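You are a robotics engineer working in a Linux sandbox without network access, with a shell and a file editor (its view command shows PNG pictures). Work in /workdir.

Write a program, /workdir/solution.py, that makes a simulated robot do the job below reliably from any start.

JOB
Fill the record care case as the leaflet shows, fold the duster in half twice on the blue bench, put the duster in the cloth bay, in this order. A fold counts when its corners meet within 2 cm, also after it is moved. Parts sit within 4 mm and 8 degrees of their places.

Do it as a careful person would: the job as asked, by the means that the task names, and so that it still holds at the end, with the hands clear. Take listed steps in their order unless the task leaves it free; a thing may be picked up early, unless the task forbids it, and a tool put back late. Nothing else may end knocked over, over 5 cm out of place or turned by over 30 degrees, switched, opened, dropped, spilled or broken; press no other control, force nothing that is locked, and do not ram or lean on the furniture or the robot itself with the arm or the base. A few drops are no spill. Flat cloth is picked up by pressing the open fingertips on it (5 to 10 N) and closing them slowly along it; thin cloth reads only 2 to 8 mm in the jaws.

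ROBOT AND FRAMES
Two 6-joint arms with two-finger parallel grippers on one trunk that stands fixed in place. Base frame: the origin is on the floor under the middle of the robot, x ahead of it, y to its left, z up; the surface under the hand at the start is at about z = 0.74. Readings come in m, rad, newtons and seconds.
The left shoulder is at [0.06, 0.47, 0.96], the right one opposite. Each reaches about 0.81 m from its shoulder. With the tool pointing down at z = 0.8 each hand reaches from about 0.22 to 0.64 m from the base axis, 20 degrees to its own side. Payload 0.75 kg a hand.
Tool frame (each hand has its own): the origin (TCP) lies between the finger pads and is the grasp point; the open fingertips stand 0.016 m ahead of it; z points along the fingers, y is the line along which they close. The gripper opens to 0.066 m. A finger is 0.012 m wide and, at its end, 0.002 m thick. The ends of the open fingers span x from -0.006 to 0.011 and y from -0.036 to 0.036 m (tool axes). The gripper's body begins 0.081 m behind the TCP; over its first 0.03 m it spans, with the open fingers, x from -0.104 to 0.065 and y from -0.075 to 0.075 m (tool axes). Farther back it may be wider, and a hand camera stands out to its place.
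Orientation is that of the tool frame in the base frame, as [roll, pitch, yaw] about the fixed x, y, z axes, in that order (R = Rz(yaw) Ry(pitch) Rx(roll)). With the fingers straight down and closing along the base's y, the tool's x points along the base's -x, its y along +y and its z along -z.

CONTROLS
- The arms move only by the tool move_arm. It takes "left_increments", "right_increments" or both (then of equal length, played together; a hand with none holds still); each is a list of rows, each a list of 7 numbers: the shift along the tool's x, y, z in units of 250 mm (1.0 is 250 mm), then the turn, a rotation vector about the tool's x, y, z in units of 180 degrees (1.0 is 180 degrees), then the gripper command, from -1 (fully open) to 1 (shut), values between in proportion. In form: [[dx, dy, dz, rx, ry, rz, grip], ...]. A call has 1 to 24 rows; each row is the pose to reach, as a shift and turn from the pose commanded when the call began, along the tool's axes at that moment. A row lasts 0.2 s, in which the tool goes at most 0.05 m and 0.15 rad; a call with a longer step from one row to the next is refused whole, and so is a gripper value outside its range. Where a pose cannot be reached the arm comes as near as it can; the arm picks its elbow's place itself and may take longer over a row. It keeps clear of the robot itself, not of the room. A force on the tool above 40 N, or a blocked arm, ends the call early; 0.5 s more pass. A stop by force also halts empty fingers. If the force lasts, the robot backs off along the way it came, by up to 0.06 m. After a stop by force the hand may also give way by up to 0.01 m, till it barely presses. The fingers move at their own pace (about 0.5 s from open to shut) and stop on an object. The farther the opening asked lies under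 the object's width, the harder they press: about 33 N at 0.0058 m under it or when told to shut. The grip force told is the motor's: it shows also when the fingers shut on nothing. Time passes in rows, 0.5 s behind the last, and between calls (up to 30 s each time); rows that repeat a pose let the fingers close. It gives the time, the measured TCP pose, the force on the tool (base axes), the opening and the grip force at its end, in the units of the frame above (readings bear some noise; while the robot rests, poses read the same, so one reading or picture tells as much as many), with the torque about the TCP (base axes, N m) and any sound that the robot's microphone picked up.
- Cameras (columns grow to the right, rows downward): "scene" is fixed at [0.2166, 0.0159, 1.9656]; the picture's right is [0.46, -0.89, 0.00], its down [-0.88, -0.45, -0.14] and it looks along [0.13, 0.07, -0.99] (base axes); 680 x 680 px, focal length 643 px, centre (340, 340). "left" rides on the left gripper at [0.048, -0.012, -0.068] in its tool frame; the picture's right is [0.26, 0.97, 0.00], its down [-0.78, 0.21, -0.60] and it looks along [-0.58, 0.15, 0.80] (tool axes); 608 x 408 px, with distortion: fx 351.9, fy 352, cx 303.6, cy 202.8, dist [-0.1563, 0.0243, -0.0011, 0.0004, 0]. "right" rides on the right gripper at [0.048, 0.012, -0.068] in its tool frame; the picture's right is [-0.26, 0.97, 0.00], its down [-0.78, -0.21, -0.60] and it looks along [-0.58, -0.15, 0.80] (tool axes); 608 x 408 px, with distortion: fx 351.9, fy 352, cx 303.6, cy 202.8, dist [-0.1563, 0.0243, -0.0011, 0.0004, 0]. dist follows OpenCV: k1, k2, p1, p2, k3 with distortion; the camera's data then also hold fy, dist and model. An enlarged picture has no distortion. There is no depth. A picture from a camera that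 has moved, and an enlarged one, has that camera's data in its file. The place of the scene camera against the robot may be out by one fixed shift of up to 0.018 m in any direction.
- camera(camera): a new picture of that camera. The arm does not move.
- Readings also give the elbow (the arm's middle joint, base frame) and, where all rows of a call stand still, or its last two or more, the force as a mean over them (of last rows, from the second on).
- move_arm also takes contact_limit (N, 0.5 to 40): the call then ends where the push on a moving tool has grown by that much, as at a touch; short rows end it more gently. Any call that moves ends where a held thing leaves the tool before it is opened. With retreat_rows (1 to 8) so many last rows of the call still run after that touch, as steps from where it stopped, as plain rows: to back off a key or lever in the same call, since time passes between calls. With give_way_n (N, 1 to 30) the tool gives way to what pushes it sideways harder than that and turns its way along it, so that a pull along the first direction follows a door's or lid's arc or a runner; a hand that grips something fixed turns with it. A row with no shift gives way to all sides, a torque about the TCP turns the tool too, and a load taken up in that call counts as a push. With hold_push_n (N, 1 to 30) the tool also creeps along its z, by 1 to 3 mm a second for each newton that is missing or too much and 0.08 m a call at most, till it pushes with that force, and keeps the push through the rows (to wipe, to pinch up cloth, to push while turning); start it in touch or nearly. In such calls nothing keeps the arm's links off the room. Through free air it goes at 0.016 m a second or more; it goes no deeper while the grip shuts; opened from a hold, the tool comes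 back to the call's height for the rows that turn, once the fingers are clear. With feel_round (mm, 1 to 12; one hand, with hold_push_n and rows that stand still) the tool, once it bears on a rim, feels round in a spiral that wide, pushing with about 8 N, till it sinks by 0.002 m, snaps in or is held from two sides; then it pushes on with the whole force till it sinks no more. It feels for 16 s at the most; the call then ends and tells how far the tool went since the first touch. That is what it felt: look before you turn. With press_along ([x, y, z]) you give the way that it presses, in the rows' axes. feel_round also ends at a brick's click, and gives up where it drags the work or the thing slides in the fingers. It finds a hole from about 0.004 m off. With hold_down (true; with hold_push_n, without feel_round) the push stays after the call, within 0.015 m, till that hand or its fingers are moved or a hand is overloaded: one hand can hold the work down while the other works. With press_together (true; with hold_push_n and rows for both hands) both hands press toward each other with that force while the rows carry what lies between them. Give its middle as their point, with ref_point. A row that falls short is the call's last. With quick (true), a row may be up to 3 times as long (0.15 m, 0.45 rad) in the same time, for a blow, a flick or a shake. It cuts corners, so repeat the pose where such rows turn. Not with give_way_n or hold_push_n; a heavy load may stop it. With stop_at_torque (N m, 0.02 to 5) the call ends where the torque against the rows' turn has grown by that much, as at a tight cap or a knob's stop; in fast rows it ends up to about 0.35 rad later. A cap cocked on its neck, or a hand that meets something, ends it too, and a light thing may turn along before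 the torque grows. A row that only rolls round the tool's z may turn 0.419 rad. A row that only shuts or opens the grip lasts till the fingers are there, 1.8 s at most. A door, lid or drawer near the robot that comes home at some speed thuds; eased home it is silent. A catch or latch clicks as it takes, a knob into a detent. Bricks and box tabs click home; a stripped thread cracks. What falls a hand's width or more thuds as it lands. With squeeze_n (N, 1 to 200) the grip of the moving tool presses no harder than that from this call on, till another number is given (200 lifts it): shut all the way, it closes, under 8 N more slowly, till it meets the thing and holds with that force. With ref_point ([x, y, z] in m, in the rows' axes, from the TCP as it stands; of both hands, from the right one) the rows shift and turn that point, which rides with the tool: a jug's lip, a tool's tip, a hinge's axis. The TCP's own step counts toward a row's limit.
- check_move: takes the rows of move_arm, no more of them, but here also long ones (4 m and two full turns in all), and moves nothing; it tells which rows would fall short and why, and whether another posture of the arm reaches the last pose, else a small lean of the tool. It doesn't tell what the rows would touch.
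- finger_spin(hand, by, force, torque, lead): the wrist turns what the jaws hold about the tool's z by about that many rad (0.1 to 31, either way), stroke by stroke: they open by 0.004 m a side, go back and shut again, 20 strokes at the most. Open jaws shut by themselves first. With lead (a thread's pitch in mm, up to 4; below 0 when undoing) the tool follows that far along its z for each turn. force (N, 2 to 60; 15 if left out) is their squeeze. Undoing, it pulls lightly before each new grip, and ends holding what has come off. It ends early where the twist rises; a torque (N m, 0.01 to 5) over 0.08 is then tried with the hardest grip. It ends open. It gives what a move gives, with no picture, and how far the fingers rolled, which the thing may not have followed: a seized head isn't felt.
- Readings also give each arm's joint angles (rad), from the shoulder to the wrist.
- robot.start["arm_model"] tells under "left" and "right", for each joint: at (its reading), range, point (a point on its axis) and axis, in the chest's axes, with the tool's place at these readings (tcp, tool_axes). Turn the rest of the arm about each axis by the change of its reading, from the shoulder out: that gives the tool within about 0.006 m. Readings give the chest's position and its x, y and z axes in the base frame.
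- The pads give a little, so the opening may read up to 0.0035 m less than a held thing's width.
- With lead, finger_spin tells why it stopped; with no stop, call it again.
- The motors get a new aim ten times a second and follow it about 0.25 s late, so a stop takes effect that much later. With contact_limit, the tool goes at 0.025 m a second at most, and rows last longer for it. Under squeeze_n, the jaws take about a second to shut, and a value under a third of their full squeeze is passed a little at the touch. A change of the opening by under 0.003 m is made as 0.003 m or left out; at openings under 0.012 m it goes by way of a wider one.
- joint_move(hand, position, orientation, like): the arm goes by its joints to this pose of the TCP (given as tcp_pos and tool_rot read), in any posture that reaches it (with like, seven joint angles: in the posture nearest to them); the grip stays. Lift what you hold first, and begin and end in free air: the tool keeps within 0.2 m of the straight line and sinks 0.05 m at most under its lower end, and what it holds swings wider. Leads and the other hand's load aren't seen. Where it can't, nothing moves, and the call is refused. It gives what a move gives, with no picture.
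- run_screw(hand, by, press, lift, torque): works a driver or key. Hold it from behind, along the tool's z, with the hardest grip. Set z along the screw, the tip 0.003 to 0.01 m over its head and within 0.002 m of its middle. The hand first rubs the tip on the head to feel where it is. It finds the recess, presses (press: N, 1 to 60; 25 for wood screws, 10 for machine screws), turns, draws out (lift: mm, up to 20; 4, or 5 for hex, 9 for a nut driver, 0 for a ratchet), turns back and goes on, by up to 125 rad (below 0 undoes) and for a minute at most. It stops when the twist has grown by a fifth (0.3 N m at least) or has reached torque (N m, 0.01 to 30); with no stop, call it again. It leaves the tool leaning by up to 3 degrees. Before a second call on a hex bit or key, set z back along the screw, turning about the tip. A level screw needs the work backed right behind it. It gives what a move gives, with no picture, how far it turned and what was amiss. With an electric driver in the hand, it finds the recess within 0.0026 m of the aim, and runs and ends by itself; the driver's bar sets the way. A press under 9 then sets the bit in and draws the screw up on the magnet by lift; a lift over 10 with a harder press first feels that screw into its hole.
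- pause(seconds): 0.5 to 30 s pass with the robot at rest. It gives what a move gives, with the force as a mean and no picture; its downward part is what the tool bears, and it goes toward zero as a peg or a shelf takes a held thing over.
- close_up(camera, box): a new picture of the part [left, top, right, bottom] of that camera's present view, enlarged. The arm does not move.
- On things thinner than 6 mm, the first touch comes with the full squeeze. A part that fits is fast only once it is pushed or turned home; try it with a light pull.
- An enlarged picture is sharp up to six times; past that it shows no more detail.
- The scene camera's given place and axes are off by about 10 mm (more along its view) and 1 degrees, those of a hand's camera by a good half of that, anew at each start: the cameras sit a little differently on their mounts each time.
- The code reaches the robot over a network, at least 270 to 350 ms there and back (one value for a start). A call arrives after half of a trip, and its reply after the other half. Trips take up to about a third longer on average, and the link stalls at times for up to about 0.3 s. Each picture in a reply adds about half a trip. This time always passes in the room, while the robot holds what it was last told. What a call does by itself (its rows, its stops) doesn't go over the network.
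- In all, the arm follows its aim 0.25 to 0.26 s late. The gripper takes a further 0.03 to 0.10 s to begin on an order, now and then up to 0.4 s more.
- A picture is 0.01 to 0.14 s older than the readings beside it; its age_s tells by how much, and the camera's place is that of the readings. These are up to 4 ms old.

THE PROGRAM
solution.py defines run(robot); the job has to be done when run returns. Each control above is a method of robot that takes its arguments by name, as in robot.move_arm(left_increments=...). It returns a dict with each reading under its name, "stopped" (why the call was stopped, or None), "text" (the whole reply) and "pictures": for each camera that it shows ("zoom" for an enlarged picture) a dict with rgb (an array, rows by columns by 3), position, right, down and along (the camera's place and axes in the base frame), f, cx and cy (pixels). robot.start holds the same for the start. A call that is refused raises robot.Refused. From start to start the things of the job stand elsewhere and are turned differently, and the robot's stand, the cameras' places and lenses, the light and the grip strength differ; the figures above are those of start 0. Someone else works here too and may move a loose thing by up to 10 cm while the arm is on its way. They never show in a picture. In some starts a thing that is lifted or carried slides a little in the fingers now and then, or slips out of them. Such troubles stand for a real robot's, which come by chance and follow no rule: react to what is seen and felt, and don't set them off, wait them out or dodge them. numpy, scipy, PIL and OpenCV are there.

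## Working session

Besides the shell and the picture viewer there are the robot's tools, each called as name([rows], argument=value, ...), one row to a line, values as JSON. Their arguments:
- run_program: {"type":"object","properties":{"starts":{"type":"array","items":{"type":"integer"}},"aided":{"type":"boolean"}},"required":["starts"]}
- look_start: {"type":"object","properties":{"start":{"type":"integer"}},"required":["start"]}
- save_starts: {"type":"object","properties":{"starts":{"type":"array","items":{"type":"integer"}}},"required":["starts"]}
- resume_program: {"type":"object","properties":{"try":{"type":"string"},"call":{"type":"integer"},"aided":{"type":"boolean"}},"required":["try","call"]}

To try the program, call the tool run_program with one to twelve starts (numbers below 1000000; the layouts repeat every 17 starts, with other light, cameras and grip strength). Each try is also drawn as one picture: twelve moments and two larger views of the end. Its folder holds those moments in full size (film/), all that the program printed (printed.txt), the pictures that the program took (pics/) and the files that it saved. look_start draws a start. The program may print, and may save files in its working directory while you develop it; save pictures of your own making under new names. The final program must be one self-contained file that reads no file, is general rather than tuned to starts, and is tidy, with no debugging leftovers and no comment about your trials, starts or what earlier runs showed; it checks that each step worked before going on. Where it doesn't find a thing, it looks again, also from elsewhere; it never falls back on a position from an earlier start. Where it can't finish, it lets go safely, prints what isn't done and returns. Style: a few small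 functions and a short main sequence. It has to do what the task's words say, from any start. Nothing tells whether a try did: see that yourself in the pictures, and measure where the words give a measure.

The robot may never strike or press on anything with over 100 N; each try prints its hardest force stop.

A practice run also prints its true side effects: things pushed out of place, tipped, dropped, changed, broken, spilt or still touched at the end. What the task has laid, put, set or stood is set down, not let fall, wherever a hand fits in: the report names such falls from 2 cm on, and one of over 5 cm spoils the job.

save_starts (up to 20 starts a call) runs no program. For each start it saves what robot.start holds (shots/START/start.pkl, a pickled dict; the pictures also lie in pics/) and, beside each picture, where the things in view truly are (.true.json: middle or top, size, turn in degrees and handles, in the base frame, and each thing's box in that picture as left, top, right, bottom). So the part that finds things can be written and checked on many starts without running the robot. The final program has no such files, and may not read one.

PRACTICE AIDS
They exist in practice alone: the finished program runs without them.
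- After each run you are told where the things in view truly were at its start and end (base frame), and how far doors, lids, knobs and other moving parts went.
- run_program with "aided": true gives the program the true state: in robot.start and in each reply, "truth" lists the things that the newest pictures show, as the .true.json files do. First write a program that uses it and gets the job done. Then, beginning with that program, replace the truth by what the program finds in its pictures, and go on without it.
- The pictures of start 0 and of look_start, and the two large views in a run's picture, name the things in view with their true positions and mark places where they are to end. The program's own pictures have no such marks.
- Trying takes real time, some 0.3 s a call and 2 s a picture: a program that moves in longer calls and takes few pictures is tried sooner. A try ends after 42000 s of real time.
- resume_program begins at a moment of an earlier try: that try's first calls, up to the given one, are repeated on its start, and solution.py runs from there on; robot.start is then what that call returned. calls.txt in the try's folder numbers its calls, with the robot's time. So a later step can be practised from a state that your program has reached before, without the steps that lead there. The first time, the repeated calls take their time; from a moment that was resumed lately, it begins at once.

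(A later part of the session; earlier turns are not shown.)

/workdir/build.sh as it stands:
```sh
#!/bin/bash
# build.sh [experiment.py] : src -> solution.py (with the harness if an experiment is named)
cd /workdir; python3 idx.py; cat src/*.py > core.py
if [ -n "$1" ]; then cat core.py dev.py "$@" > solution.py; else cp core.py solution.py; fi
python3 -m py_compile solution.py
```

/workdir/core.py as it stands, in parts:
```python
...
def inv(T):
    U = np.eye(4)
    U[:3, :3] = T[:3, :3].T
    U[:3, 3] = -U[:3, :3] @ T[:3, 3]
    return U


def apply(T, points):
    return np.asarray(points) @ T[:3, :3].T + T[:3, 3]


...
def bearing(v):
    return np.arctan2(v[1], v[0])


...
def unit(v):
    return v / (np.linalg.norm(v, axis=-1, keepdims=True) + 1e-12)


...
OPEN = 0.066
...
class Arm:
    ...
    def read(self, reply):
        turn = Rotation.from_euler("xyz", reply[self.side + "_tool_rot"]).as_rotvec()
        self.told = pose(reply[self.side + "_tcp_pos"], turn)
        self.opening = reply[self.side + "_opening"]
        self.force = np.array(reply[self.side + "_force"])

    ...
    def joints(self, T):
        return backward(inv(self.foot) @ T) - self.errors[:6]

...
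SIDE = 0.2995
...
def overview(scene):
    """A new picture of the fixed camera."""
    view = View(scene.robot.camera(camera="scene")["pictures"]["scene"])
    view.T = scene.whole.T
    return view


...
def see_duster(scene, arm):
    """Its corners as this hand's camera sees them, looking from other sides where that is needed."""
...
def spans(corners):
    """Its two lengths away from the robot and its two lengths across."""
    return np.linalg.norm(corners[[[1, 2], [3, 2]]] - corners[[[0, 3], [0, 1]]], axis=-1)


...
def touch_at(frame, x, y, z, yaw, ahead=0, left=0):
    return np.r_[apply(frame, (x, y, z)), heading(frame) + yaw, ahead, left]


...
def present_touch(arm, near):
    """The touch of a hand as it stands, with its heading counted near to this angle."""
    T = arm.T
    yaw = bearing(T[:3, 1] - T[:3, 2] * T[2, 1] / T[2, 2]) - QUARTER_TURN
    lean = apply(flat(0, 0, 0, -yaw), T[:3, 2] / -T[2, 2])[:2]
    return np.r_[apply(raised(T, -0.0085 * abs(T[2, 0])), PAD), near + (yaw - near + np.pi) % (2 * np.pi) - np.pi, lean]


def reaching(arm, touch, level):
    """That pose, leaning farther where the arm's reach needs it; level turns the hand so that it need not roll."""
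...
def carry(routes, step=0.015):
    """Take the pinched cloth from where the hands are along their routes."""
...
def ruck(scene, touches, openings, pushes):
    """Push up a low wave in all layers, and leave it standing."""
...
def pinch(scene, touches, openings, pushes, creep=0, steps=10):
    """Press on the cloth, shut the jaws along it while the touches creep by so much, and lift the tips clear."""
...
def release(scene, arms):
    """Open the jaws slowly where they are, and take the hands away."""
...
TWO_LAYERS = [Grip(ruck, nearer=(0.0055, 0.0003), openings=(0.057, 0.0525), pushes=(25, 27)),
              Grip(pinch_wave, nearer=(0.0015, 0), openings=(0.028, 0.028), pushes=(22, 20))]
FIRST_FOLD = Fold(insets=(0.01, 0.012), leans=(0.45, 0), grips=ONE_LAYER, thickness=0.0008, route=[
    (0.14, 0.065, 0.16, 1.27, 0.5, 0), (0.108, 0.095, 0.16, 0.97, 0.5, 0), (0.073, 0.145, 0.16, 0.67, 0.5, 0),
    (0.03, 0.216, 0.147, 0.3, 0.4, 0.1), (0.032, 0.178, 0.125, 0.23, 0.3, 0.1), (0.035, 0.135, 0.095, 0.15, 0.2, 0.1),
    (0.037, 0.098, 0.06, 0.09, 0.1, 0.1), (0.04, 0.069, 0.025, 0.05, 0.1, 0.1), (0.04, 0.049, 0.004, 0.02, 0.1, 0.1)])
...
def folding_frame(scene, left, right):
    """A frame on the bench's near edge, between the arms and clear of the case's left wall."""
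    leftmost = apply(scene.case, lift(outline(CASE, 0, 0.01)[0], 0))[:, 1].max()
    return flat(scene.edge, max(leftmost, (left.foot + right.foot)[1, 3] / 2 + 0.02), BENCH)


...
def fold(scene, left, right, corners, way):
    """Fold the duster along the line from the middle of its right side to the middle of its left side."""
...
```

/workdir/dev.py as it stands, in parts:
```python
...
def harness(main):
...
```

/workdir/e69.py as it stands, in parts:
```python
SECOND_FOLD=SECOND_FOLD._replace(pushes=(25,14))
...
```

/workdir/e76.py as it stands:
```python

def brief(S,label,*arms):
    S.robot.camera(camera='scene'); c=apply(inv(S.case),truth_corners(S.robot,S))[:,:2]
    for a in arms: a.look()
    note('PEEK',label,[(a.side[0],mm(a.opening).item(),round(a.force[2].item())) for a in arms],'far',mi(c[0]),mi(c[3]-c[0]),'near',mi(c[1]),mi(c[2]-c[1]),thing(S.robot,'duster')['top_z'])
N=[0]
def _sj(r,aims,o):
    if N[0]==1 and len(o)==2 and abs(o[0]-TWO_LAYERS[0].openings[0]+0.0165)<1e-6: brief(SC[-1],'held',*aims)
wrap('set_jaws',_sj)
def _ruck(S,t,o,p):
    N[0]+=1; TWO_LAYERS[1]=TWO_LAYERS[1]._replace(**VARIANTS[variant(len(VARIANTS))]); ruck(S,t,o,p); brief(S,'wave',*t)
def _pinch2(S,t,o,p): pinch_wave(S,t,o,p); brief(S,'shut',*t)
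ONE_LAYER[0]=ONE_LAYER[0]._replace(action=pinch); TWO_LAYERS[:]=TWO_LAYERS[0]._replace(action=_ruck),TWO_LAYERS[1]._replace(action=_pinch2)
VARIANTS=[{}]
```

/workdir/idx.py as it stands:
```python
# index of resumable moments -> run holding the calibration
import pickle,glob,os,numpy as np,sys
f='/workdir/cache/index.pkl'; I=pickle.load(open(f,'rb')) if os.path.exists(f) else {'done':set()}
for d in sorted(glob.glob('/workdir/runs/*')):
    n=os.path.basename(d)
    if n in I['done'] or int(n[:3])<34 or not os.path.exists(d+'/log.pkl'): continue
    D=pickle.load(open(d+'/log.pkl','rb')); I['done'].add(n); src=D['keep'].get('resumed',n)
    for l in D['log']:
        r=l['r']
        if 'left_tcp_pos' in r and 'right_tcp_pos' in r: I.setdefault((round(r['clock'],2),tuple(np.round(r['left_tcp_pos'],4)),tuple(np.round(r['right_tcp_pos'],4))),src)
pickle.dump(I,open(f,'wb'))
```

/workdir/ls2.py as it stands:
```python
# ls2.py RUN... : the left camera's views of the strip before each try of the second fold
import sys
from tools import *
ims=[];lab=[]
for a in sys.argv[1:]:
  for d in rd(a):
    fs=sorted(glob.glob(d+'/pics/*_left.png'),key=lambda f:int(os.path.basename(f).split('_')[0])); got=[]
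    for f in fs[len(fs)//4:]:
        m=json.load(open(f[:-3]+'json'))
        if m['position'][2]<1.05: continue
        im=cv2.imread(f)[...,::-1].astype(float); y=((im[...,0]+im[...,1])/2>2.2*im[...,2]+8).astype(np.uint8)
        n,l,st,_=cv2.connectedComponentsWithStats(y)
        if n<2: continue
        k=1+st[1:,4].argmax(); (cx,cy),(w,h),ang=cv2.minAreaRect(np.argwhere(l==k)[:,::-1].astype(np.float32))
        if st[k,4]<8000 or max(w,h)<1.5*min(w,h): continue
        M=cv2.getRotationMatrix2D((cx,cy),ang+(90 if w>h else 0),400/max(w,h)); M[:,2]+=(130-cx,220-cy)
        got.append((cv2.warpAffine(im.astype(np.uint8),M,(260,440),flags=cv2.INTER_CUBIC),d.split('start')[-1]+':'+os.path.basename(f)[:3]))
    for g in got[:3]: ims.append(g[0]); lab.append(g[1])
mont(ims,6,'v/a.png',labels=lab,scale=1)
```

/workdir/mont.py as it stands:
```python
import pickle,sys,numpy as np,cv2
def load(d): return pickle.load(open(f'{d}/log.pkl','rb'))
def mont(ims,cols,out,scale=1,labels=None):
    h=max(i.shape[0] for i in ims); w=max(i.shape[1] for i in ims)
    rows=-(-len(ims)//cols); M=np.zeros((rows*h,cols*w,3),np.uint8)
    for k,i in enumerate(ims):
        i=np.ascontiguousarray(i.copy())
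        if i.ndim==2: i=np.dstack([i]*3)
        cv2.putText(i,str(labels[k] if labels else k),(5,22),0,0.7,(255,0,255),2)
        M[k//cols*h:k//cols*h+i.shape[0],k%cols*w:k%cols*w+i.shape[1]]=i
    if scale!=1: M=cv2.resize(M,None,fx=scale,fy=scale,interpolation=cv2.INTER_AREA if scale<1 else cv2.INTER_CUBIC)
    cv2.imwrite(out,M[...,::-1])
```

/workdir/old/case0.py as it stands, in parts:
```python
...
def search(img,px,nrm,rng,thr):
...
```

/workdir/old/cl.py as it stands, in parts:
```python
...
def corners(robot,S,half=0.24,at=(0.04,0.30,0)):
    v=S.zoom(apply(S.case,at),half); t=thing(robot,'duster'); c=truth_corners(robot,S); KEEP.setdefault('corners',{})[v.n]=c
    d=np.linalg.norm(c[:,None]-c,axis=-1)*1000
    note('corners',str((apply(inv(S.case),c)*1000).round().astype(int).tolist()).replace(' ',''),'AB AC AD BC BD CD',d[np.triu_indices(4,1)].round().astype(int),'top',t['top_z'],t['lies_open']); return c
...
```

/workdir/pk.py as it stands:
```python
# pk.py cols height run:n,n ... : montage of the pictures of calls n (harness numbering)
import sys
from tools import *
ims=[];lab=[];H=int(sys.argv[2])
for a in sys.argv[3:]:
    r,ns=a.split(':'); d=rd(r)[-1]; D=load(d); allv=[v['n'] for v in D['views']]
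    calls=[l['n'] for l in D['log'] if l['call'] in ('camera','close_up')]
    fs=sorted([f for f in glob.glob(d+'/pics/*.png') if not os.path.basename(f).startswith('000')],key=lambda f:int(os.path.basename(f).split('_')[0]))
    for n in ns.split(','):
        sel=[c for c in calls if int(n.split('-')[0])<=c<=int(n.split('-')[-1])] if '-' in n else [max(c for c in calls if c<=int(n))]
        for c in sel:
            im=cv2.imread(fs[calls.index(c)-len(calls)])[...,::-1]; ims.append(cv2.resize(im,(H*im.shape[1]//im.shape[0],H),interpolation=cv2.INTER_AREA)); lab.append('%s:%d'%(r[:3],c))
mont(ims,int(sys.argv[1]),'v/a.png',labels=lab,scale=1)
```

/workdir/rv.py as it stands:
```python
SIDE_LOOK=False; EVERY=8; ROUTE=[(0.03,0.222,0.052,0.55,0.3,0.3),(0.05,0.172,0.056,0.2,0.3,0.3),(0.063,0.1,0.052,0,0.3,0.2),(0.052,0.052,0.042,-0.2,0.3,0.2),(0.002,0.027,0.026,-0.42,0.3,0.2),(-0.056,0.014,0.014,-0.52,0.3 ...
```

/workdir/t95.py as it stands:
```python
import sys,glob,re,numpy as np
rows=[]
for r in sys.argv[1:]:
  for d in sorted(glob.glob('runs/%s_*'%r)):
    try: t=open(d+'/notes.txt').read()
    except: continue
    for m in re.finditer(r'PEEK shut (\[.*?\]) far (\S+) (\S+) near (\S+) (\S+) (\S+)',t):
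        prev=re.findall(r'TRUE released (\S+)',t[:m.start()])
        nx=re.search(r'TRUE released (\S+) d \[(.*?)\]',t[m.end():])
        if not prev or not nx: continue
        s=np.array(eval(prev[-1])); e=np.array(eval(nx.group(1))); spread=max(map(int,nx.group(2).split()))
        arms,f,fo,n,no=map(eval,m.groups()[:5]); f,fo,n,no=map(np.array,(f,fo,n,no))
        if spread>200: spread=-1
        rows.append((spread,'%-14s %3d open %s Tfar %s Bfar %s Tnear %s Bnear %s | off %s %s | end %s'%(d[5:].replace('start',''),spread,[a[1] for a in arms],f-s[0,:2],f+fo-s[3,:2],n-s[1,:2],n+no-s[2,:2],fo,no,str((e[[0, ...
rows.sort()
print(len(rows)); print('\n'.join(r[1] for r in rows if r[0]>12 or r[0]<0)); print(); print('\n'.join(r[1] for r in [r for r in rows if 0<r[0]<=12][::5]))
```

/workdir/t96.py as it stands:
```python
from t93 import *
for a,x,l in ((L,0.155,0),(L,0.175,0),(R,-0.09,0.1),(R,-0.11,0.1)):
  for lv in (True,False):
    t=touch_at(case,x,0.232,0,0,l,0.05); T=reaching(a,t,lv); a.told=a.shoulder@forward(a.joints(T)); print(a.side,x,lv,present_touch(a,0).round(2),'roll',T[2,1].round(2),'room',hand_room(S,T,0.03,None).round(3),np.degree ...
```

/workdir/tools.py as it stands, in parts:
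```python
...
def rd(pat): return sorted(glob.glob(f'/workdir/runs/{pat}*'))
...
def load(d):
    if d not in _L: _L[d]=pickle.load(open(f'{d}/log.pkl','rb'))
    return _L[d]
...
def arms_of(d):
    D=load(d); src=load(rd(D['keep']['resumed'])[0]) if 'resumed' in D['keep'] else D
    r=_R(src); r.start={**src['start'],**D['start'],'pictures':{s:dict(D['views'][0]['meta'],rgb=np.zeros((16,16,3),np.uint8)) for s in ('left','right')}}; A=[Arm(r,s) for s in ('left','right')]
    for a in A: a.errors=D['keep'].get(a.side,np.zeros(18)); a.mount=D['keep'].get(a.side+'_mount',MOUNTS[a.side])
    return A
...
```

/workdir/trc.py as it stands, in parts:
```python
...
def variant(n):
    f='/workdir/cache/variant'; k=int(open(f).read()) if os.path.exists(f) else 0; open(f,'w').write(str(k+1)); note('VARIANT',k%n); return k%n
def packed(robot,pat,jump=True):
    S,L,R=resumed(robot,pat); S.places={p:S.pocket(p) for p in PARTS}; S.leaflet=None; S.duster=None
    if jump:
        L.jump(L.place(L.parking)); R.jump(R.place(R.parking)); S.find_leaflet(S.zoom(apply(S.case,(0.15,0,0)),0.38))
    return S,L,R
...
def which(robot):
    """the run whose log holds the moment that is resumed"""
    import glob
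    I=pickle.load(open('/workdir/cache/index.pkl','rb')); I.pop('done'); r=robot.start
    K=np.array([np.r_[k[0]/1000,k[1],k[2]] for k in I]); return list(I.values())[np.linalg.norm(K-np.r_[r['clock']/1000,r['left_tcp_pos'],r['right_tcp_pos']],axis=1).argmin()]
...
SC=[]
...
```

```bash
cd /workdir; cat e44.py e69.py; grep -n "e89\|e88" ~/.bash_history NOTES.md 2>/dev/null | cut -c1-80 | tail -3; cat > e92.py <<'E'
def rehang(scene, left, right, corners, bite=0.022, sweep=True, inset=0.014):
    along = unit(corners[1] - corners[0]); inward = np.cross((0, 0, 1), along)
    opening = bite + (0.008 if sweep else bite)
    ends = corners[:2] + np.outer((inset, -inset), along) + (bite - opening / 2) * inward
    touches = {right: np.r_[ends[0], bearing(along), 0.2, 0.05], left: np.r_[ends[1], bearing(along), 0.2, 0.05]}
    pinch(scene, touches, [opening] * 2, [20, 20], np.r_[(opening / 2 + 0.002) * inward, 0, 0, 0.07] if sweep else 0)
    brief(scene,'crease',left,right)
    lifted = {arm: present_touch(arm, 0) + (0, 0, 0.15, 0, 0, 0) for arm in (right, left)}
    width = np.linalg.norm((lifted[left] - lifted[right])[:2]) + 0.004 + SIDE - spans(corners)[0, 0]
    carry({arm: [touch] for arm, touch in lifted.items()})
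    for arm, touch in lifted.items():
        arm.trim = arm.trim + arm.joints(reaching(arm, touch, False)) - arm.q
    route = [touch_at(folding_frame(scene, left, right), *touch) for touch in [(0.03,0.2,0.16,0.3,0.4,0)]+FIRST_FOLD.route[3:]]
    carry({right: route, left: [touch + (width * np.cos(touch[3]), width * np.sin(touch[3]), 0, 0, - touch[4], 0) for touch in route]})
    release(scene, [left, right])
E
cat > e92r.py <<'E'
def main(robot):
    S,L,R=packed(robot,which(robot),False); SC.append(S); S.latest=overview(S); L.grip=R.grip=OPEN
    try:
        rehang(S,L,R,see_duster(S,L))
        c=see_duster(S,L); fold(S,L,R,c,SECOND_FOLD); see_duster(S,L)
    finally: print(''.join(l[:150].rstrip()+'\n' for l in open('notes.txt') if any(k in l for k in ('see l','TRUE','pinched','PEEK shut'))))
run=harness(main)
E
./build.sh tr.py trc.py e76.py e92.py e92r.py; python3 - <<'E'
import pickle
I=pickle.load(open('/workdir/cache/index.pkl','rb')); print([d for d in I['done'] if '170' in d][:3])
E
sed -n '176,180p' runs/170_start1905/calls.txt; sed -n '169,173p' runs/170_start1962/calls.txt
```

```text
def main(robot):
    S,L,R=packed(robot,which(robot)); fold_twice(S,[L,R]); stow(S,[L,R]); note('DONE')
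run=harness(main)

SECOND_FOLD=SECOND_FOLD._replace(pushes=(25,14))
def brief(S,label,*arms):
    S.zoom(apply(S.case,(0.03,0.3,0)),0.18); c=apply(inv(S.case),truth_corners(S.robot,S))[:,:2]
    for a in arms: a.look()
    note('PEEK',label,[(a.side[0],mm(a.opening).item(),round(a.force[2].item())) for a in arms],'far',mi(c[0]),mi(c[3]-c[0]),'near',mi(c[1]),mi(c[2]-c[1]))
wrap('pinch',lambda r,S,t,o,p,c=0: o>0.042 and brief(S,'shut',*t))
def _ft(S,arms):
    global SECOND_FOLD
    SECOND_FOLD=SECOND_FOLD._replace(insets=[(0.0145,0.0197),(0.0145,0.0045)][variant(2)])
wrap('fold_twice',before=_ft)
wrap('stow',lambda r,S,arms: note('DONE'))
run=harness(run)
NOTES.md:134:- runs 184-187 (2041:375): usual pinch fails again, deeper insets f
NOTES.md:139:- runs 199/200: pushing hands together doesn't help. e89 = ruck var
['148_start1704', '170_start1974', '147_start1708']
176 374.3 s move_arm
177 375.3 s joint_move
178 375.7 s close_up
179 376.3 s camera
180 382.2 s move_arm
169 386.4 s move_arm
170 387.6 s joint_move
171 387.9 s close_up
172 388.4 s camera
173 394.3 s move_arm
```

resume_program(try="170_start1905", call=178, aided=true)

```text
start 1905: the program ran to its end; ended at 643 s after 128 calls; force stops 1, the hardest at 80 N; side effects: none; picture: runs/213_start1905/film.png
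truly, at the start (base frame, m): wash bottle middle [0.651, -0.145, 0.788], turned -109.0 degrees; stylus fluid bottle middle [0.596, -0.24, 0.771], turned -86.0 degrees; stylus brush middle [0.539, -0.373, 0.761], turned -102.0 degrees; record weight middle [0.619, -0.073, 0.762], turned -94.0 degrees; single adapter middle [0.542, -0.129, 0.754], turned -108.0 degrees; bubble level middle [0.643, -0.209, 0.753], turned -93.0 degrees; record brush middle [0.581, 0.018, 0.755], turned -45.0 degrees; spare stylus pod middle [0.547, -0.258, 0.756], turned -78.0 degrees; duster middle [0.47, 0.271, 0.742], its own corners [[0.301, 0.39, 0.741], [0.341, 0.115, 0.741], [0.637, 0.146, 0.741], [0.594, 0.438, 0.741]], 98% lying open; blue bench top [0.625, 0.1, 0.74], turned -90.0 degrees; cloth bay top [0.4, -0.071, 0.746], turned -90.0 degrees; record care case middle [0.4, -0.155, 0.755], turned -90.0 degrees
truly, at the end (base frame, m): wash bottle middle [0.651, -0.145, 0.788], turned -109.0 degrees; stylus fluid bottle middle [0.596, -0.24, 0.771], turned -86.0 degrees; stylus brush middle [0.539, -0.373, 0.761], turned -102.0 degrees; record weight middle [0.619, -0.073, 0.762], turned -94.0 degrees; single adapter middle [0.542, -0.129, 0.754], turned -108.0 degrees; bubble level middle [0.643, -0.209, 0.753], turned -93.0 degrees; record brush middle [0.591, 0.01, 0.755], turned -45.0 degrees; spare stylus pod middle [0.547, -0.258, 0.756], turned -78.0 degrees; duster middle [0.339, 0.13, 0.744], its own corners [[0.273, 0.205, 0.741], [0.272, 0.207, 0.742], [0.23, 0.126, 0.75], [0.233, 0.116, 0.74]], 30% lying open; blue bench top [0.625, 0.1, 0.74], turned -90.0 degrees; cloth bay top [0.4, -0.071, 0.746], turned -90.0 degrees
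[14 403] see l [[-102,226],[162,211],[178,361],[-100,371]] spans [[265,277],[145,151]] off [[-10,3],[12,2],[0,0],[1,-7]]
[35 447] pinched [('r', 2.1), ('l', 1.8)]
[56 492] TRUE released [[176,367,2],[-120,352,1],[-114,369,1],[181,361,1]] d [296 290   8  18 301 295] top 0.753
[67 516] see l [[-117,219],[179,213],[180,365],[-118,365]] spans [[296,297],[146,152]] off [[-4,2],[-2,-13],[4,4],[1,-4]]
[95 571] pinched [('r', 2.1), ('l', 2.4)]
[100 571] PEEK shut [('r', 2.1, 0), ('l', 2.4, -1)] far [160,349] [7,-4] near [-92,368] [-2,6] 0.769
[116 614] TRUE released [[-127,360,1],[-128,362,2],[-170,281,10],[-167,271,0]] d [ 2 90 98 92 99 14] top 0.759

<run_path>.Unfinished: the duster's outline was not found
```

```bash
cd /workdir; cut -c1-200 runs/213*/notes.txt | head -32; python3 - <<'E'
from tools import *
D=load(rd('213')[0])
for l in D['log']:
    if l['r'].get('stopped'): print(l['n'],l['call'],l['r']['stopped'][:150],l['r']['left_force'],l['r']['right_force'])
E
python3 pk.py 4 300 213:14,33-38,56,67
```

```text
[14 403] see l [[-102,226],[162,211],[178,361],[-100,371]] spans [[265,277],[145,151]] off [[-10,3],[12,2],[0,0],[1,-7]]
[20 424] pressed [('r', '[-1,4,4]', 'roll', np.float64(0.06), 'lean', 0.2, 22.0), ('l', '[7,-6,27]', 'roll', np.float64(0.02), 'lean', 0.4, 31.0)]
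[22 427] REPLY move_arm stopped in row 1 (right hand): the held thing left the tool; the commanded pose is now the measured one
[23 428] REPLY move_arm stopped in row 2 (left hand): the force on the tool passed its limit at 80 N (the readings are from after the stop); the commanded pose is now the measured one
[25 432] REPLY move_arm stopped in row 1 (right hand): the held thing left the tool; the commanded pose is now the measured one
[27 435] REPLY move_arm stopped in row 1 (right hand): the held thing left the tool; the commanded pose is now the measured one
[35 447] pinched [('r', 2.1), ('l', 1.8)]
[40 447] PEEK crease [('l', 1.8, -2), ('r', 2.1, -2)] far [169,362] [10,-9] near [-101,364] [-8,2] 0.762
[42 454] LIFTED [-85,247,153] [144,234,145] [[168,238,14],[-118,266,43],[-121,239,22],[170,235,14]]
[56 492] TRUE released [[176,367,2],[-120,352,1],[-114,369,1],[181,361,1]] d [296 290   8  18 301 295] top 0.753
[67 516] see l [[-117,219],[179,213],[180,365],[-118,365]] spans [[296,297],[146,152]] off [[-4,2],[-2,-13],[4,4],[1,-4]]
[67 516] VARIANT 0
[73 537] pressed [('r', '[1,1,3]', 'roll', np.float64(0.001), 'lean', 0.54, 23.0), ('l', '[0,0,1]', 'roll', np.float64(-0.003), 'lean', -0.25, 30.0)]
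[75 540] REPLY move_arm stopped in row 1 (left hand): the held thing left the tool; the commanded pose is now the measured one
[78 544] REPLY move_arm stopped in row 1 (left hand): the held thing left the tool; the commanded pose is now the measured one
[82 545] PEEK held [('r', 40.6, 26), ('l', 36.4, 28)] far [169,364] [5,-5] near [-109,354] [6,16] 0.758
[87 550] PEEK wave [('r', 39.9, -7), ('l', 36.4, -2)] far [169,357] [5,-6] near [-110,355] [7,15] 0.761
[92 562] pressed [('r', '[2,0,3]', 'roll', np.float64(-0.001), 'lean', 0.56, 28.0), ('l', '[0,1,1]', 'roll', np.float64(0.0), 'lean', -0.25, 27.0)]
[95 571] pinched [('r', 2.1), ('l', 2.4)]
[100 571] PEEK shut [('r', 2.1, 0), ('l', 2.4, -1)] far [160,349] [7,-4] near [-92,368] [-2,6] 0.769
[102 577] LIFTED [28,232,155] [27,352,156] [[44,349,24],[12,357,26],[12,317,1],[79,283,1]]
[116 614] TRUE released [[-127,360,1],[-128,362,2],[-170,281,10],[-167,271,0]] d [ 2 90 98 92 99 14] top 0.759
[128 642] Traceback (most recent call last):
  File "solution.py", line 1860, in run
    try: main(spy)
         ~~~~^^^^^
  File "solution.py", line 2032, in main
    c=see_duster(S,L); fold(S,L,R,c,SECOND_FOLD); see_duster(S,L)
                                                  ~~~~~~~~~~^^^^^
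  File "solution.py", line 1950, in g
    r=f(*a,**k)
  File "solution.py", line 1438, in see_duster
22 move_arm stopped in row 1 (right hand): the held thing left the tool; the commanded pose is now the measured one [13.1, -14.5, 3.3] [-0.5, -1.3, 3.0]
23 move_arm stopped in row 2 (left hand): the force on the tool passed its limit at 80 N (the readings are from after the stop); the commanded pose is now the mea [-0.2, -0.3, 1.5] [-1.1, -4.6, 0.6]
25 move_arm stopped in row 1 (right hand): the held thing left the tool; the commanded pose is now the measured one [0.4, -1.5, 2.4] [-5.8, -14.2, 0.8]
27 move_arm stopped in row 1 (right hand): the held thing left the tool; the commanded pose is now the measured one [2.1, -1.4, 2.8] [-2.6, -3.1, 2.3]
75 move_arm stopped in row 1 (left hand): the held thing left the tool; the commanded pose is now the measured one [-2.4, 0.3, 3.4] [8.5, 8.1, 2.5]
78 move_arm stopped in row 1 (left hand): the held thing left the tool; the commanded pose is now the measured one [-2.2, 0.9, 3.5] [7.2, 7.3, 1.5]
```

View /workdir/v/a.png

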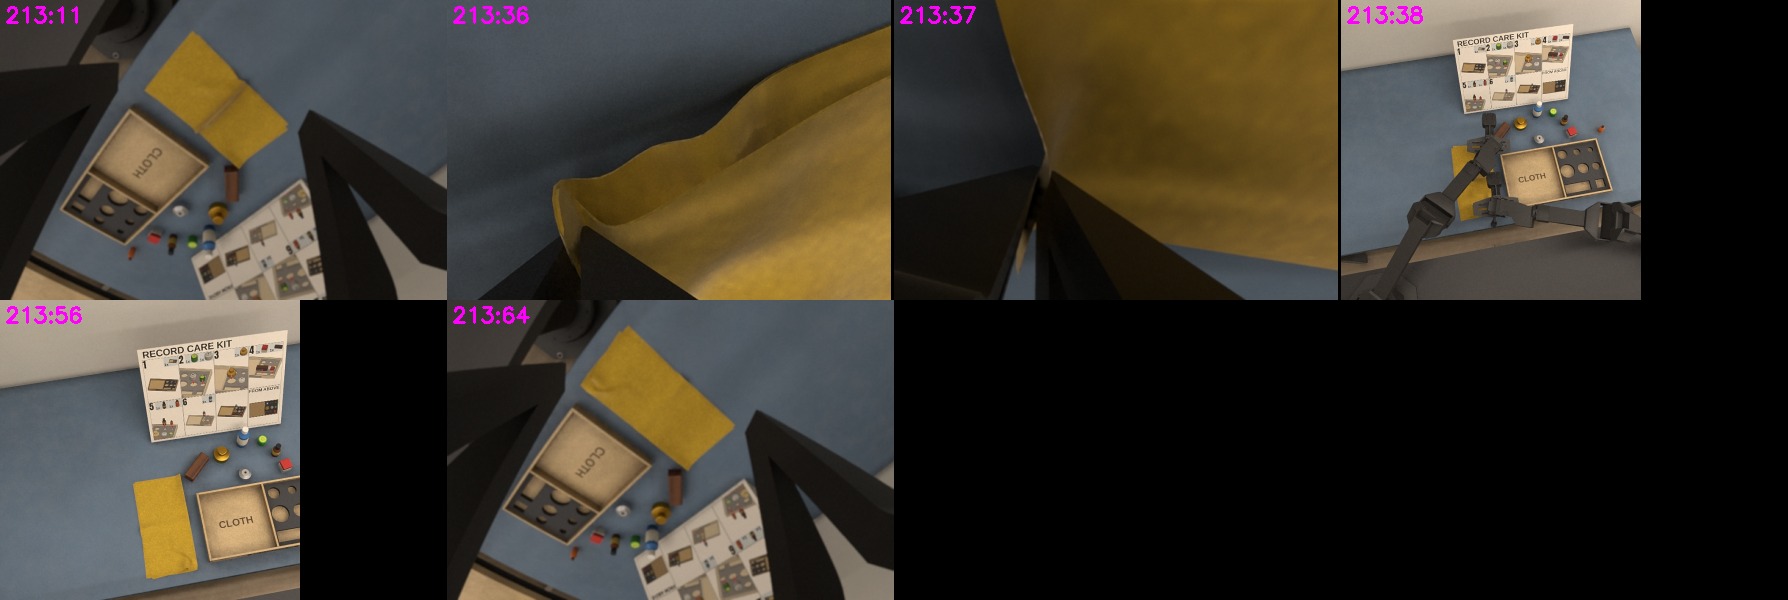

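```bash
cd /workdir; cat > e92r.py <<'E'
def main(robot):
    S,L,R=packed(robot,which(robot),False); SC.append(S); S.latest=overview(S); L.grip=R.grip=OPEN
    try:
        c=see_duster(S,L); WAYS[variant(len(WAYS))](S,L,R,c)
        c=see_duster(S,L); fold(S,L,R,c,SECOND_FOLD._replace(thickness=0))
    finally: print(''.join(l[:150].rstrip()+'\n' for l in open('notes.txt') if any(k in l for k in ('see l','TRUE','PEEK crease','PEEK shut'))))
def _ruck(S,t,o,p): N[0]+=2; ruck(S,t,o,p); brief(S,'wave',*t)
TWO_LAYERS[0]=TWO_LAYERS[0]._replace(action=_ruck)
run=harness(main)
E
echo "WAYS=[rehang,lambda S,L,R,c: smooth(S,L,R,c,SIDE-spans(c)[0].min()+0.006)]" > rv.py; echo 0 > cache/variant; ./build.sh tr.py trc.py e76.py e92.py rv.py e92r.py
```

```text
(no output)
```

resume_program(try="170_start1962", call=171, aided=true)

```text
start 1962: the program ran to its end; ended at 631 s after 117 calls; force stops 0; side effects: none; picture: runs/214_start1962/film.png
truly, at the start (base frame, m): wash bottle middle [0.683, -0.301, 0.788], turned -70.0 degrees; stylus fluid bottle middle [0.623, -0.301, 0.771], turned -59.0 degrees; stylus brush middle [0.65, -0.492, 0.761], turned -99.0 degrees; record weight middle [0.635, -0.212, 0.762], turned -78.0 degrees; single adapter middle [0.541, -0.311, 0.754], turned -95.0 degrees; bubble level middle [0.613, -0.451, 0.753], turned -89.0 degrees; record brush middle [0.543, -0.22, 0.755], turned -88.0 degrees; spare stylus pod middle [0.684, -0.413, 0.756], turned -61.0 degrees; duster middle [0.47, 0.071, 0.742], its own corners [[0.301, 0.19, 0.741], [0.341, -0.085, 0.741], [0.637, -0.054, 0.741], [0.594, 0.238, 0.741]], 98% lying open; blue bench top [0.625, -0.1, 0.74], turned -90.0 degrees; cloth bay top [0.4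, -0.271, 0.746], turned -90.0 degrees; record care case middle [0.4, -0.355, 0.755], turned -90.0 degrees
truly, at the end (base frame, m): wash bottle middle [0.683, -0.301, 0.788], turned -70.0 degrees; stylus fluid bottle middle [0.623, -0.301, 0.771], turned -59.0 degrees; stylus brush middle [0.65, -0.492, 0.761], turned -99.0 degrees; record weight middle [0.635, -0.212, 0.762], turned -78.0 degrees; single adapter middle [0.541, -0.311, 0.754], turned -95.0 degrees; bubble level middle [0.613, -0.451, 0.753], turned -89.0 degrees; record brush middle [0.543, -0.22, 0.755], turned -88.0 degrees; spare stylus pod middle [0.684, -0.413, 0.756], turned -61.0 degrees; duster middle [0.354, 0.136, 0.743], its own corners [[0.292, 0.212, 0.741], [0.285, 0.205, 0.743], [0.273, 0.201, 0.741], [0.291, 0.209, 0.741]], 27% lying open; blue bench top [0.625, -0.1, 0.74], turned -90.0 degrees; cloth bay top [0.4, -0.271, 0.746], turned -90.0 degrees; record care case middle [0.4, -0.355, 0.755], turned -90.0 degrees
[14 415] see l [[-102,412],[154,396],[177,538],[-97,562]] spans [[256,276],[150,143]] off [[-5,-1],[4,-3],[0,-4],[-1,-4]]
[40 459] PEEK crease [('l', 2.0, -1), ('r', 2.0, -2)] far [181,528] [-2,8] near [-109,544] [2,12] 0.762
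[59 506] TRUE released [[179,555,2],[-115,549,2],[-116,551,1],[178,554,1]] d [294 295   2   2 293 294] top 0.749
[72 538] see l [[-115,404],[183,409],[182,555],[-115,551]] spans [[299,297],[147,147]] off [[-3,0],[0,-2],[-1,0],[-4,-1]]
[101 587] PEEK shut [('r', 2.7, -2), ('l', 2.4, -1)] far [162,553] [0,-1] near [-84,555] [-13,-2] 0.766
[117 630] TRUE released [[-108,567,1],[-115,560,3],[-127,556,1],[-109,564,1]] d [10 22  3 13  7 20] top 0.76
```

```bash
cd /workdir; ls -l --time-style=full-iso e92.py e92r.py runs/213*/film.png runs/214*/film.png runs/212_start265/film.png t95.py ls2.py t96.py | cut -c24-; python3 pk.py 3 400 214:35-37,72,86-100
```

```text
t    1229 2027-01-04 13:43:15.881953484 +0000 e92.py
t     538 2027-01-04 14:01:30.772858106 +0000 e92r.py
t    1099 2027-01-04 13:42:46.953565767 +0000 ls2.py
t  964774 1970-01-01 00:00:00.000000000 +0000 runs/212_start265/film.png
t  924679 1970-01-01 00:00:00.000000000 +0000 runs/213_start1905/film.png
t 1022265 1970-01-01 00:00:00.000000000 +0000 runs/214_start1962/film.png
t    1109 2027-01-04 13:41:48.333428541 +0000 t95.py
t     356 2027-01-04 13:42:57.822196513 +0000 t96.py
```

View /workdir/v/a.png

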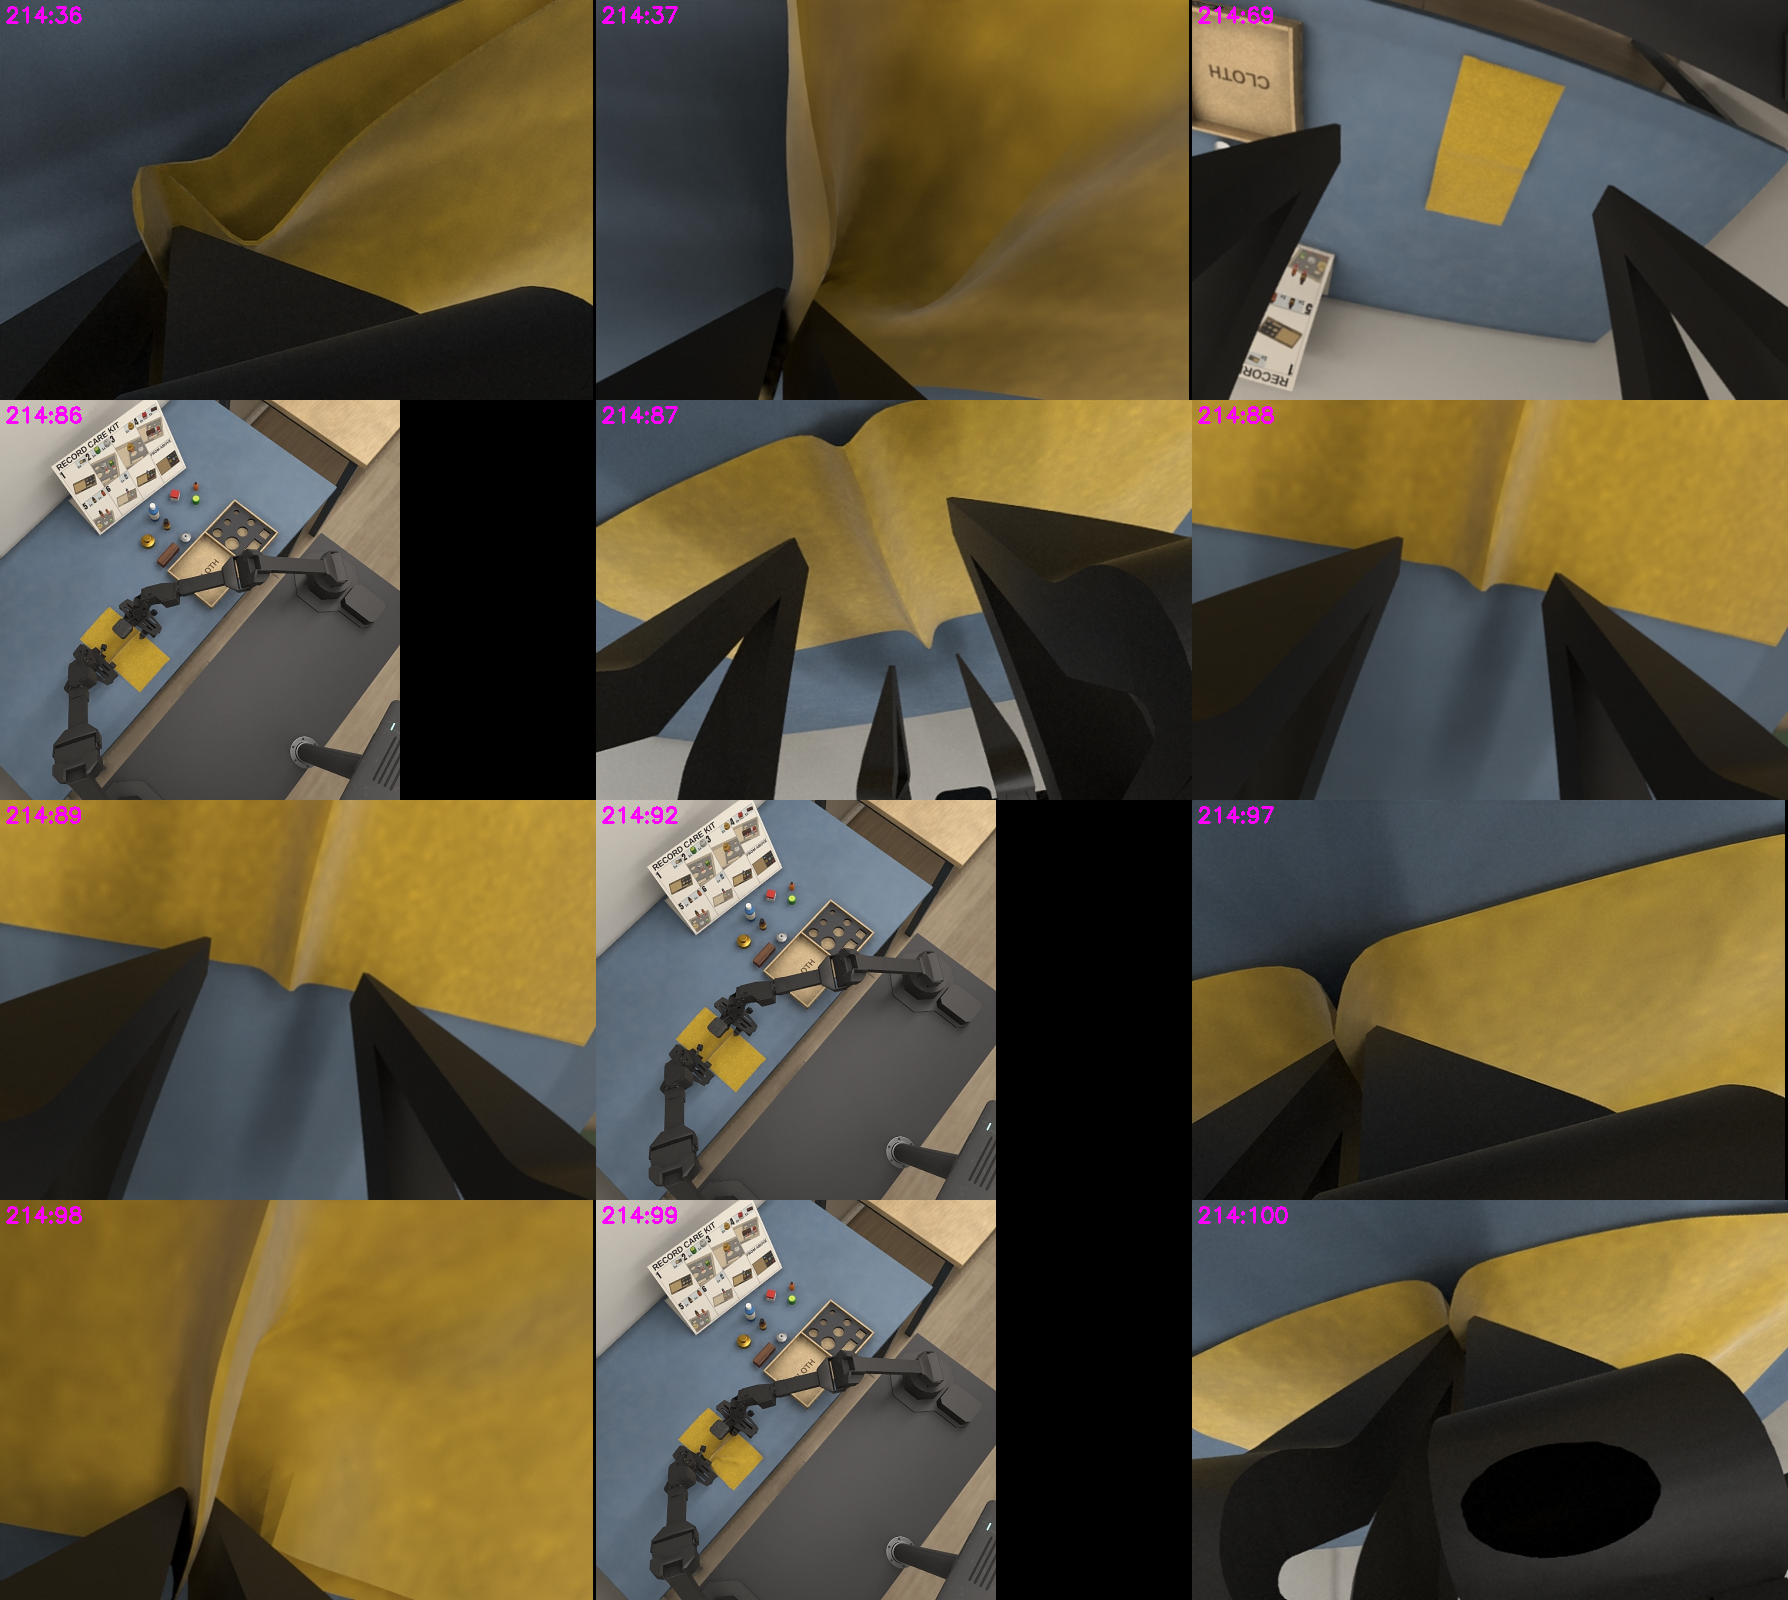

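```bash
cd /workdir; cat t91.py | head -30; cat > t97.py <<'E'
import sys,re
from tools import *
rows=[]
for r in sys.argv[1:]:
  for d in rd(r):
    try: t=open(d+'/notes.txt').read()
    except: continue
    m=re.search(r'\[(\d+) \d+\] PEEK held (\[.*?\]) far (\S+) (\S+) near (\S+) (\S+) (\S+)',t); s=re.search(r'PEEK shut (\[.*?\])',t); w=re.search(r'PEEK wave (\[.*?\]) far (\S+) (\S+) near (\S+) (\S+) (\S+)',t)
    if not(m and s): continue
    D=load(d); L,R=arms_of(d); case=D['keep']['case']; n=int(m.group(1))
    l=[l for l in D['log'] if l['n']<n and l['call']=='move_arm'][-1]; L.read(l['r']); R.read(l['r'])
    c0=np.array(eval(re.findall(r'TRUE released (\S+)',t[:m.start()])[-1])); top0=float(re.findall(r'TRUE released .* top (\S+)',t[:m.start()])[-1])
    arms,f,fo,nn,no=map(eval,m.groups()[1:6]); f,fo,nn,no=map(np.array,(f,fo,nn,no))
    wf,wfo,wn,wno=[np.array(eval(g)) for g in w.groups()[1:5]]
    tl=apply(inv(case),present_touch(L,1.57)[:3])*1000; tr=apply(inv(case),present_touch(R,1.57)[:3])*1000
    rows.append((eval(s.group(1))[1][1],c0[:2,1].mean()-tl[1],tl[0]-c0[:,0].mean(),tr[1]-(c0[:,1].mean()-149),tr[0]-c0[:,0].mean(),(c0[2:,1]-c0[:2,1]).mean(),(c0[3,0]-c0[0,0]+c0[2,0]-c0[1,0])/2,top0*1000-740,
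      c0[0,0]-f[0],nn[0]-c0[1,0],f[1]-c0[0,1],nn[1]-c0[1,1],fo[0]-no[0]-(c0[3,0]-c0[0,0]-c0[2,0]+c0[1,0]),float(m.group(7))*1000-740,(wf[0]-wn[0])-(f[0]-nn[0]),wf[1]-f[1],float(w.group(6))*1000-740,arms[0][2],arms[1][2],int(r),int(d.split('start')[1])))
A=np.array(rows); names='read Linset Lx Rinset Rx Boff skew top0 gfar gnear yfar ynear Bslip hheld relax wy hwave FR FL'.split()
np.set_printoptions(linewidth=200,suppress=True,precision=1)
bad=A[:,0]<2.25; print(len(A),bad.sum())
for k,nm in enumerate(names): print('%-7s good %6.1f +- %.1f  r=%.2f'%(nm,A[~bad,k].mean(),A[~bad,k].std(),np.corrcoef(A[:,0],A[:,k])[0,1]),A[bad,k])
print(A[bad,-2:].T)
E
python3 t97.py 164 165 169 170 175 176 179
```

```text
import sys,glob,re,numpy as np
R=[]
for r in sys.argv[1:]:
  for d in sorted(glob.glob('runs/%s_*'%r)):
    t=open(d+'/notes.txt').read()
    if 'VARIANT' not in t or 'PEEK shut' not in t: continue
    b=t[:t.index('VARIANT')]; m=re.findall(r'TRUE released (\S+) d .*? top (\S+)',b)[-1]; s=np.array(eval(m[0])); top=float(m[1])*1000-740
    a=t[t.index('PEEK shut'):]; o=[x[1] for x in eval(re.findall(r'PEEK shut (\[.*?\]) far',a)[0])]
    res=max(map(int,re.findall(r'TRUE released \S+ d \[(.*?)\]',a)[0].split()))
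    R.append((int(r),int(d.split('start')[1]),*(s[3]-s[0])[:2],*(s[2]-s[1])[:2],top,s[0,0]-s[1,0],s[0,1]-s[1,1],*o,res))
R=np.array(R); np.set_printoptions(linewidth=200,suppress=True,precision=2)
sk=(R[:,2]+R[:,4])/2; dy=(R[:,3]+R[:,5])/2; tw=R[:,5]-R[:,3]; bad=R[:,-1]>19
print(len(R),bad.sum(),'skew',sk.mean(),sk.std(),'dy',dy.mean(),dy.std())
print(np.corrcoef([sk,tw,dy,R[:,3],R[:,5],R[:,6],R[:,7],R[:,8],R[:,2]-R[:,4],bad]))
print(R[bad])
for lo in range(-5,4): m=(np.floor(sk+0.25)==lo); print(lo,m.sum(),bad[m].sum(),R[m,-2].mean().round(1) if m.any() else '')
for lo in range(-6,6): m=(np.floor(dy+0.25)==lo); m.any() and print('dy',lo,m.sum(),bad[m].sum(),R[m,-2].mean().round(1))
for s in np.unique(R[:,1]):
    m=R[:,1]==s
    if m.sum()>2: print(int(s),sk[m])
77 9
read    good    3.3 +- 0.5  r=1.00 [2.2 2.  1.9 1.8 1.9 1.8 2.  1.7 2. ]
Linset  good   10.4 +- 0.7  r=-0.06 [11.3  9.5 11.2 10.5 10.4 10.1 10.3 10.3 10.8]
Lx      good    2.1 +- 1.4  r=0.31 [-1.2  3.   3.   0.7  1.7 -0.3  1.5  2.6  0.3]
Rinset  good   17.8 +- 0.9  r=0.27 [18.1 16.  16.9 16.3 18.5 18.3 16.8 18.7 18.1]
Rx      good   -2.8 +- 2.3  r=0.19 [-4.8 -0.8 -4.8 -4.  -9.9 -6.8 -3.8 -1.2 -4.4]
Boff    good   -1.2 +- 1.1  r=-0.24 [-1.   1.  -0.5  0.   0.5 -0.5 -1.5 -1.  -2. ]
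skew    good   -1.0 +- 1.3  r=-0.39 [ 1.   1.   0.   1.   0.5  1.5 -1.5  1.5  0.5]
top0    good    9.9 +- 2.5  r=0.19 [11.  8. 10.  8.  3.  9. 12. 10. 13.]
gfar    good    8.4 +- 1.4  r=-0.13 [11.  9. 10.  8.  6.  8.  9. 10. 12.]
gnear   good   11.1 +- 1.4  r=0.06 [ 9. 12. 11. 11. 12. 10.  9. 11.  9.]
yfar    good   -1.7 +- 2.0  r=-0.12 [ 2.  1. -2. -2. -2. -4. -1. -2. -1.]
ynear   good    2.0 +- 1.5  r=0.09 [-1.  2.  1.  2.  4.  2.  2.  2.  3.]
Bslip   good    0.9 +- 1.3  r=-0.06 [ 1.  1.  2.  1.  1.  0. -1.  1.  2.]
hheld   good   17.3 +- 1.1  r=0.03 [18. 17. 17. 17. 19. 18. 16. 17. 17.]
relax   good    0.7 +- 1.5  r=-0.19 [ 2.  3.  3.  4. -1.  0.  0.  4.  3.]
wy      good   -2.0 +- 1.9  r=0.15 [-6. -3. -6. -3. -4.  0. -6. -2. -2.]
hwave   good   19.3 +- 1.0  r=-0.02 [21. 19. 20. 16. 20. 21. 20. 19. 19.]
FR      good   26.8 +- 1.8  r=-0.05 [26. 27. 27. 29. 25. 28. 23. 28. 25.]
FL      good   30.6 +- 2.2  r=-0.22 [31. 30. 30. 34. 30. 37. 30. 33. 29.]
[[ 164.  164.  164.  165.  169.  170.  170.  179.  179.]
 [1840. 1871. 1874. 1905.  157. 1905. 1962. 2041.  223.]]
```

```bash
cd /workdir; python3 t91.py 163 164 165 169 170 175 176 179 | sed -n '/^-5/,$p'; cat >> t91.py <<'E'
print('far,near y offset: n, bad, mean reading')
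for f in range(-6,4):
    print('%3d'%f,' | '.join((lambda m: '%2d %d %.1f'%(m.sum(),(bad|(R[:,-2]<2.25))[m].sum(),R[m,-2].mean()) if m.any() else ' '*8)((R[:,3]==f)&(R[:,5]==n)) for n in range(-6,4)))
E
python3 t91.py 163 164 165 169 170 175 176 179 | sed -n '/^far/,$p'; ls e8[0-9]*.py e7[0-9]*.py; grep -l "pack *=" e*.py; grep -l "def pack" e*.py
```

```text
-5 1 0 2.9
-4 3 1 2.8
-3 7 0 3.4
-2 21 2 3.3
-1 24 0 3.4
0 22 3 2.9
1 16 5 3.2
2 1 0 3.0
3 0 0 
dy -5 1 0 2.9
dy -4 3 1 3.3
dy -3 12 1 3.8
dy -2 24 3 3.2
dy -1 35 2 3.1
dy 0 19 3 3.0
dy 1 1 1 2.0
1840 [ 1.5  1.  -1.5  0.5]
1871 [ 1.  -0.5  1. ]
1905 [1.  1.5 0.5 0.5]
far,near y offset: n, bad, mean reading
 -6          |          |          |          |          |          |          |          |          |         
 -5          |          |          |          |          |          |  1 1 9.6 |          |          |         
 -4          |          |          |          |          |          |  1 0 3.4 |  1 0 3.1 |  1 1 1.7 |  1 1 1.8
 -3          |          |  1 0 4.6 |  2 0 3.0 |  2 0 3.3 |  3 1 3.0 |  2 0 3.0 |  3 1 2.6 |  2 0 3.1 |  1 0 3.5
 -2          |          |  1 0 2.9 |  1 0 3.2 |  2 0 3.0 |  2 0 3.2 | 10 0 3.3 |  7 1 2.9 |  6 1 2.9 |  3 1 2.6
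 -1  1 0 3.2 |  1 0 3.1 |  3 0 3.4 |  1 0 3.1 |  9 2 3.3 |  3 0 3.8 |  7 0 3.2 |  6 0 3.3 |  3 1 3.0 |  1 1 2.0
  0  1 0 4.4 |          |  1 0 3.3 |  2 0 2.9 |          |  1 0 3.2 |          |          |          |         
  1          |          |          |          |          |          |          |          |          |         
  2          |          |          |          |          |          |          |          |          |         
  3          |          |          |          |          |          |          |          |          |         
e70.py
e71.py
e72.py
e73.py
e74.py
e75.py
e76.py
e76s.py
e77.py
e80.py
e81.py
e82.py
e84.py
e85.py
e86.py
e87.py
e87side.py
e88.py
e89.py
```

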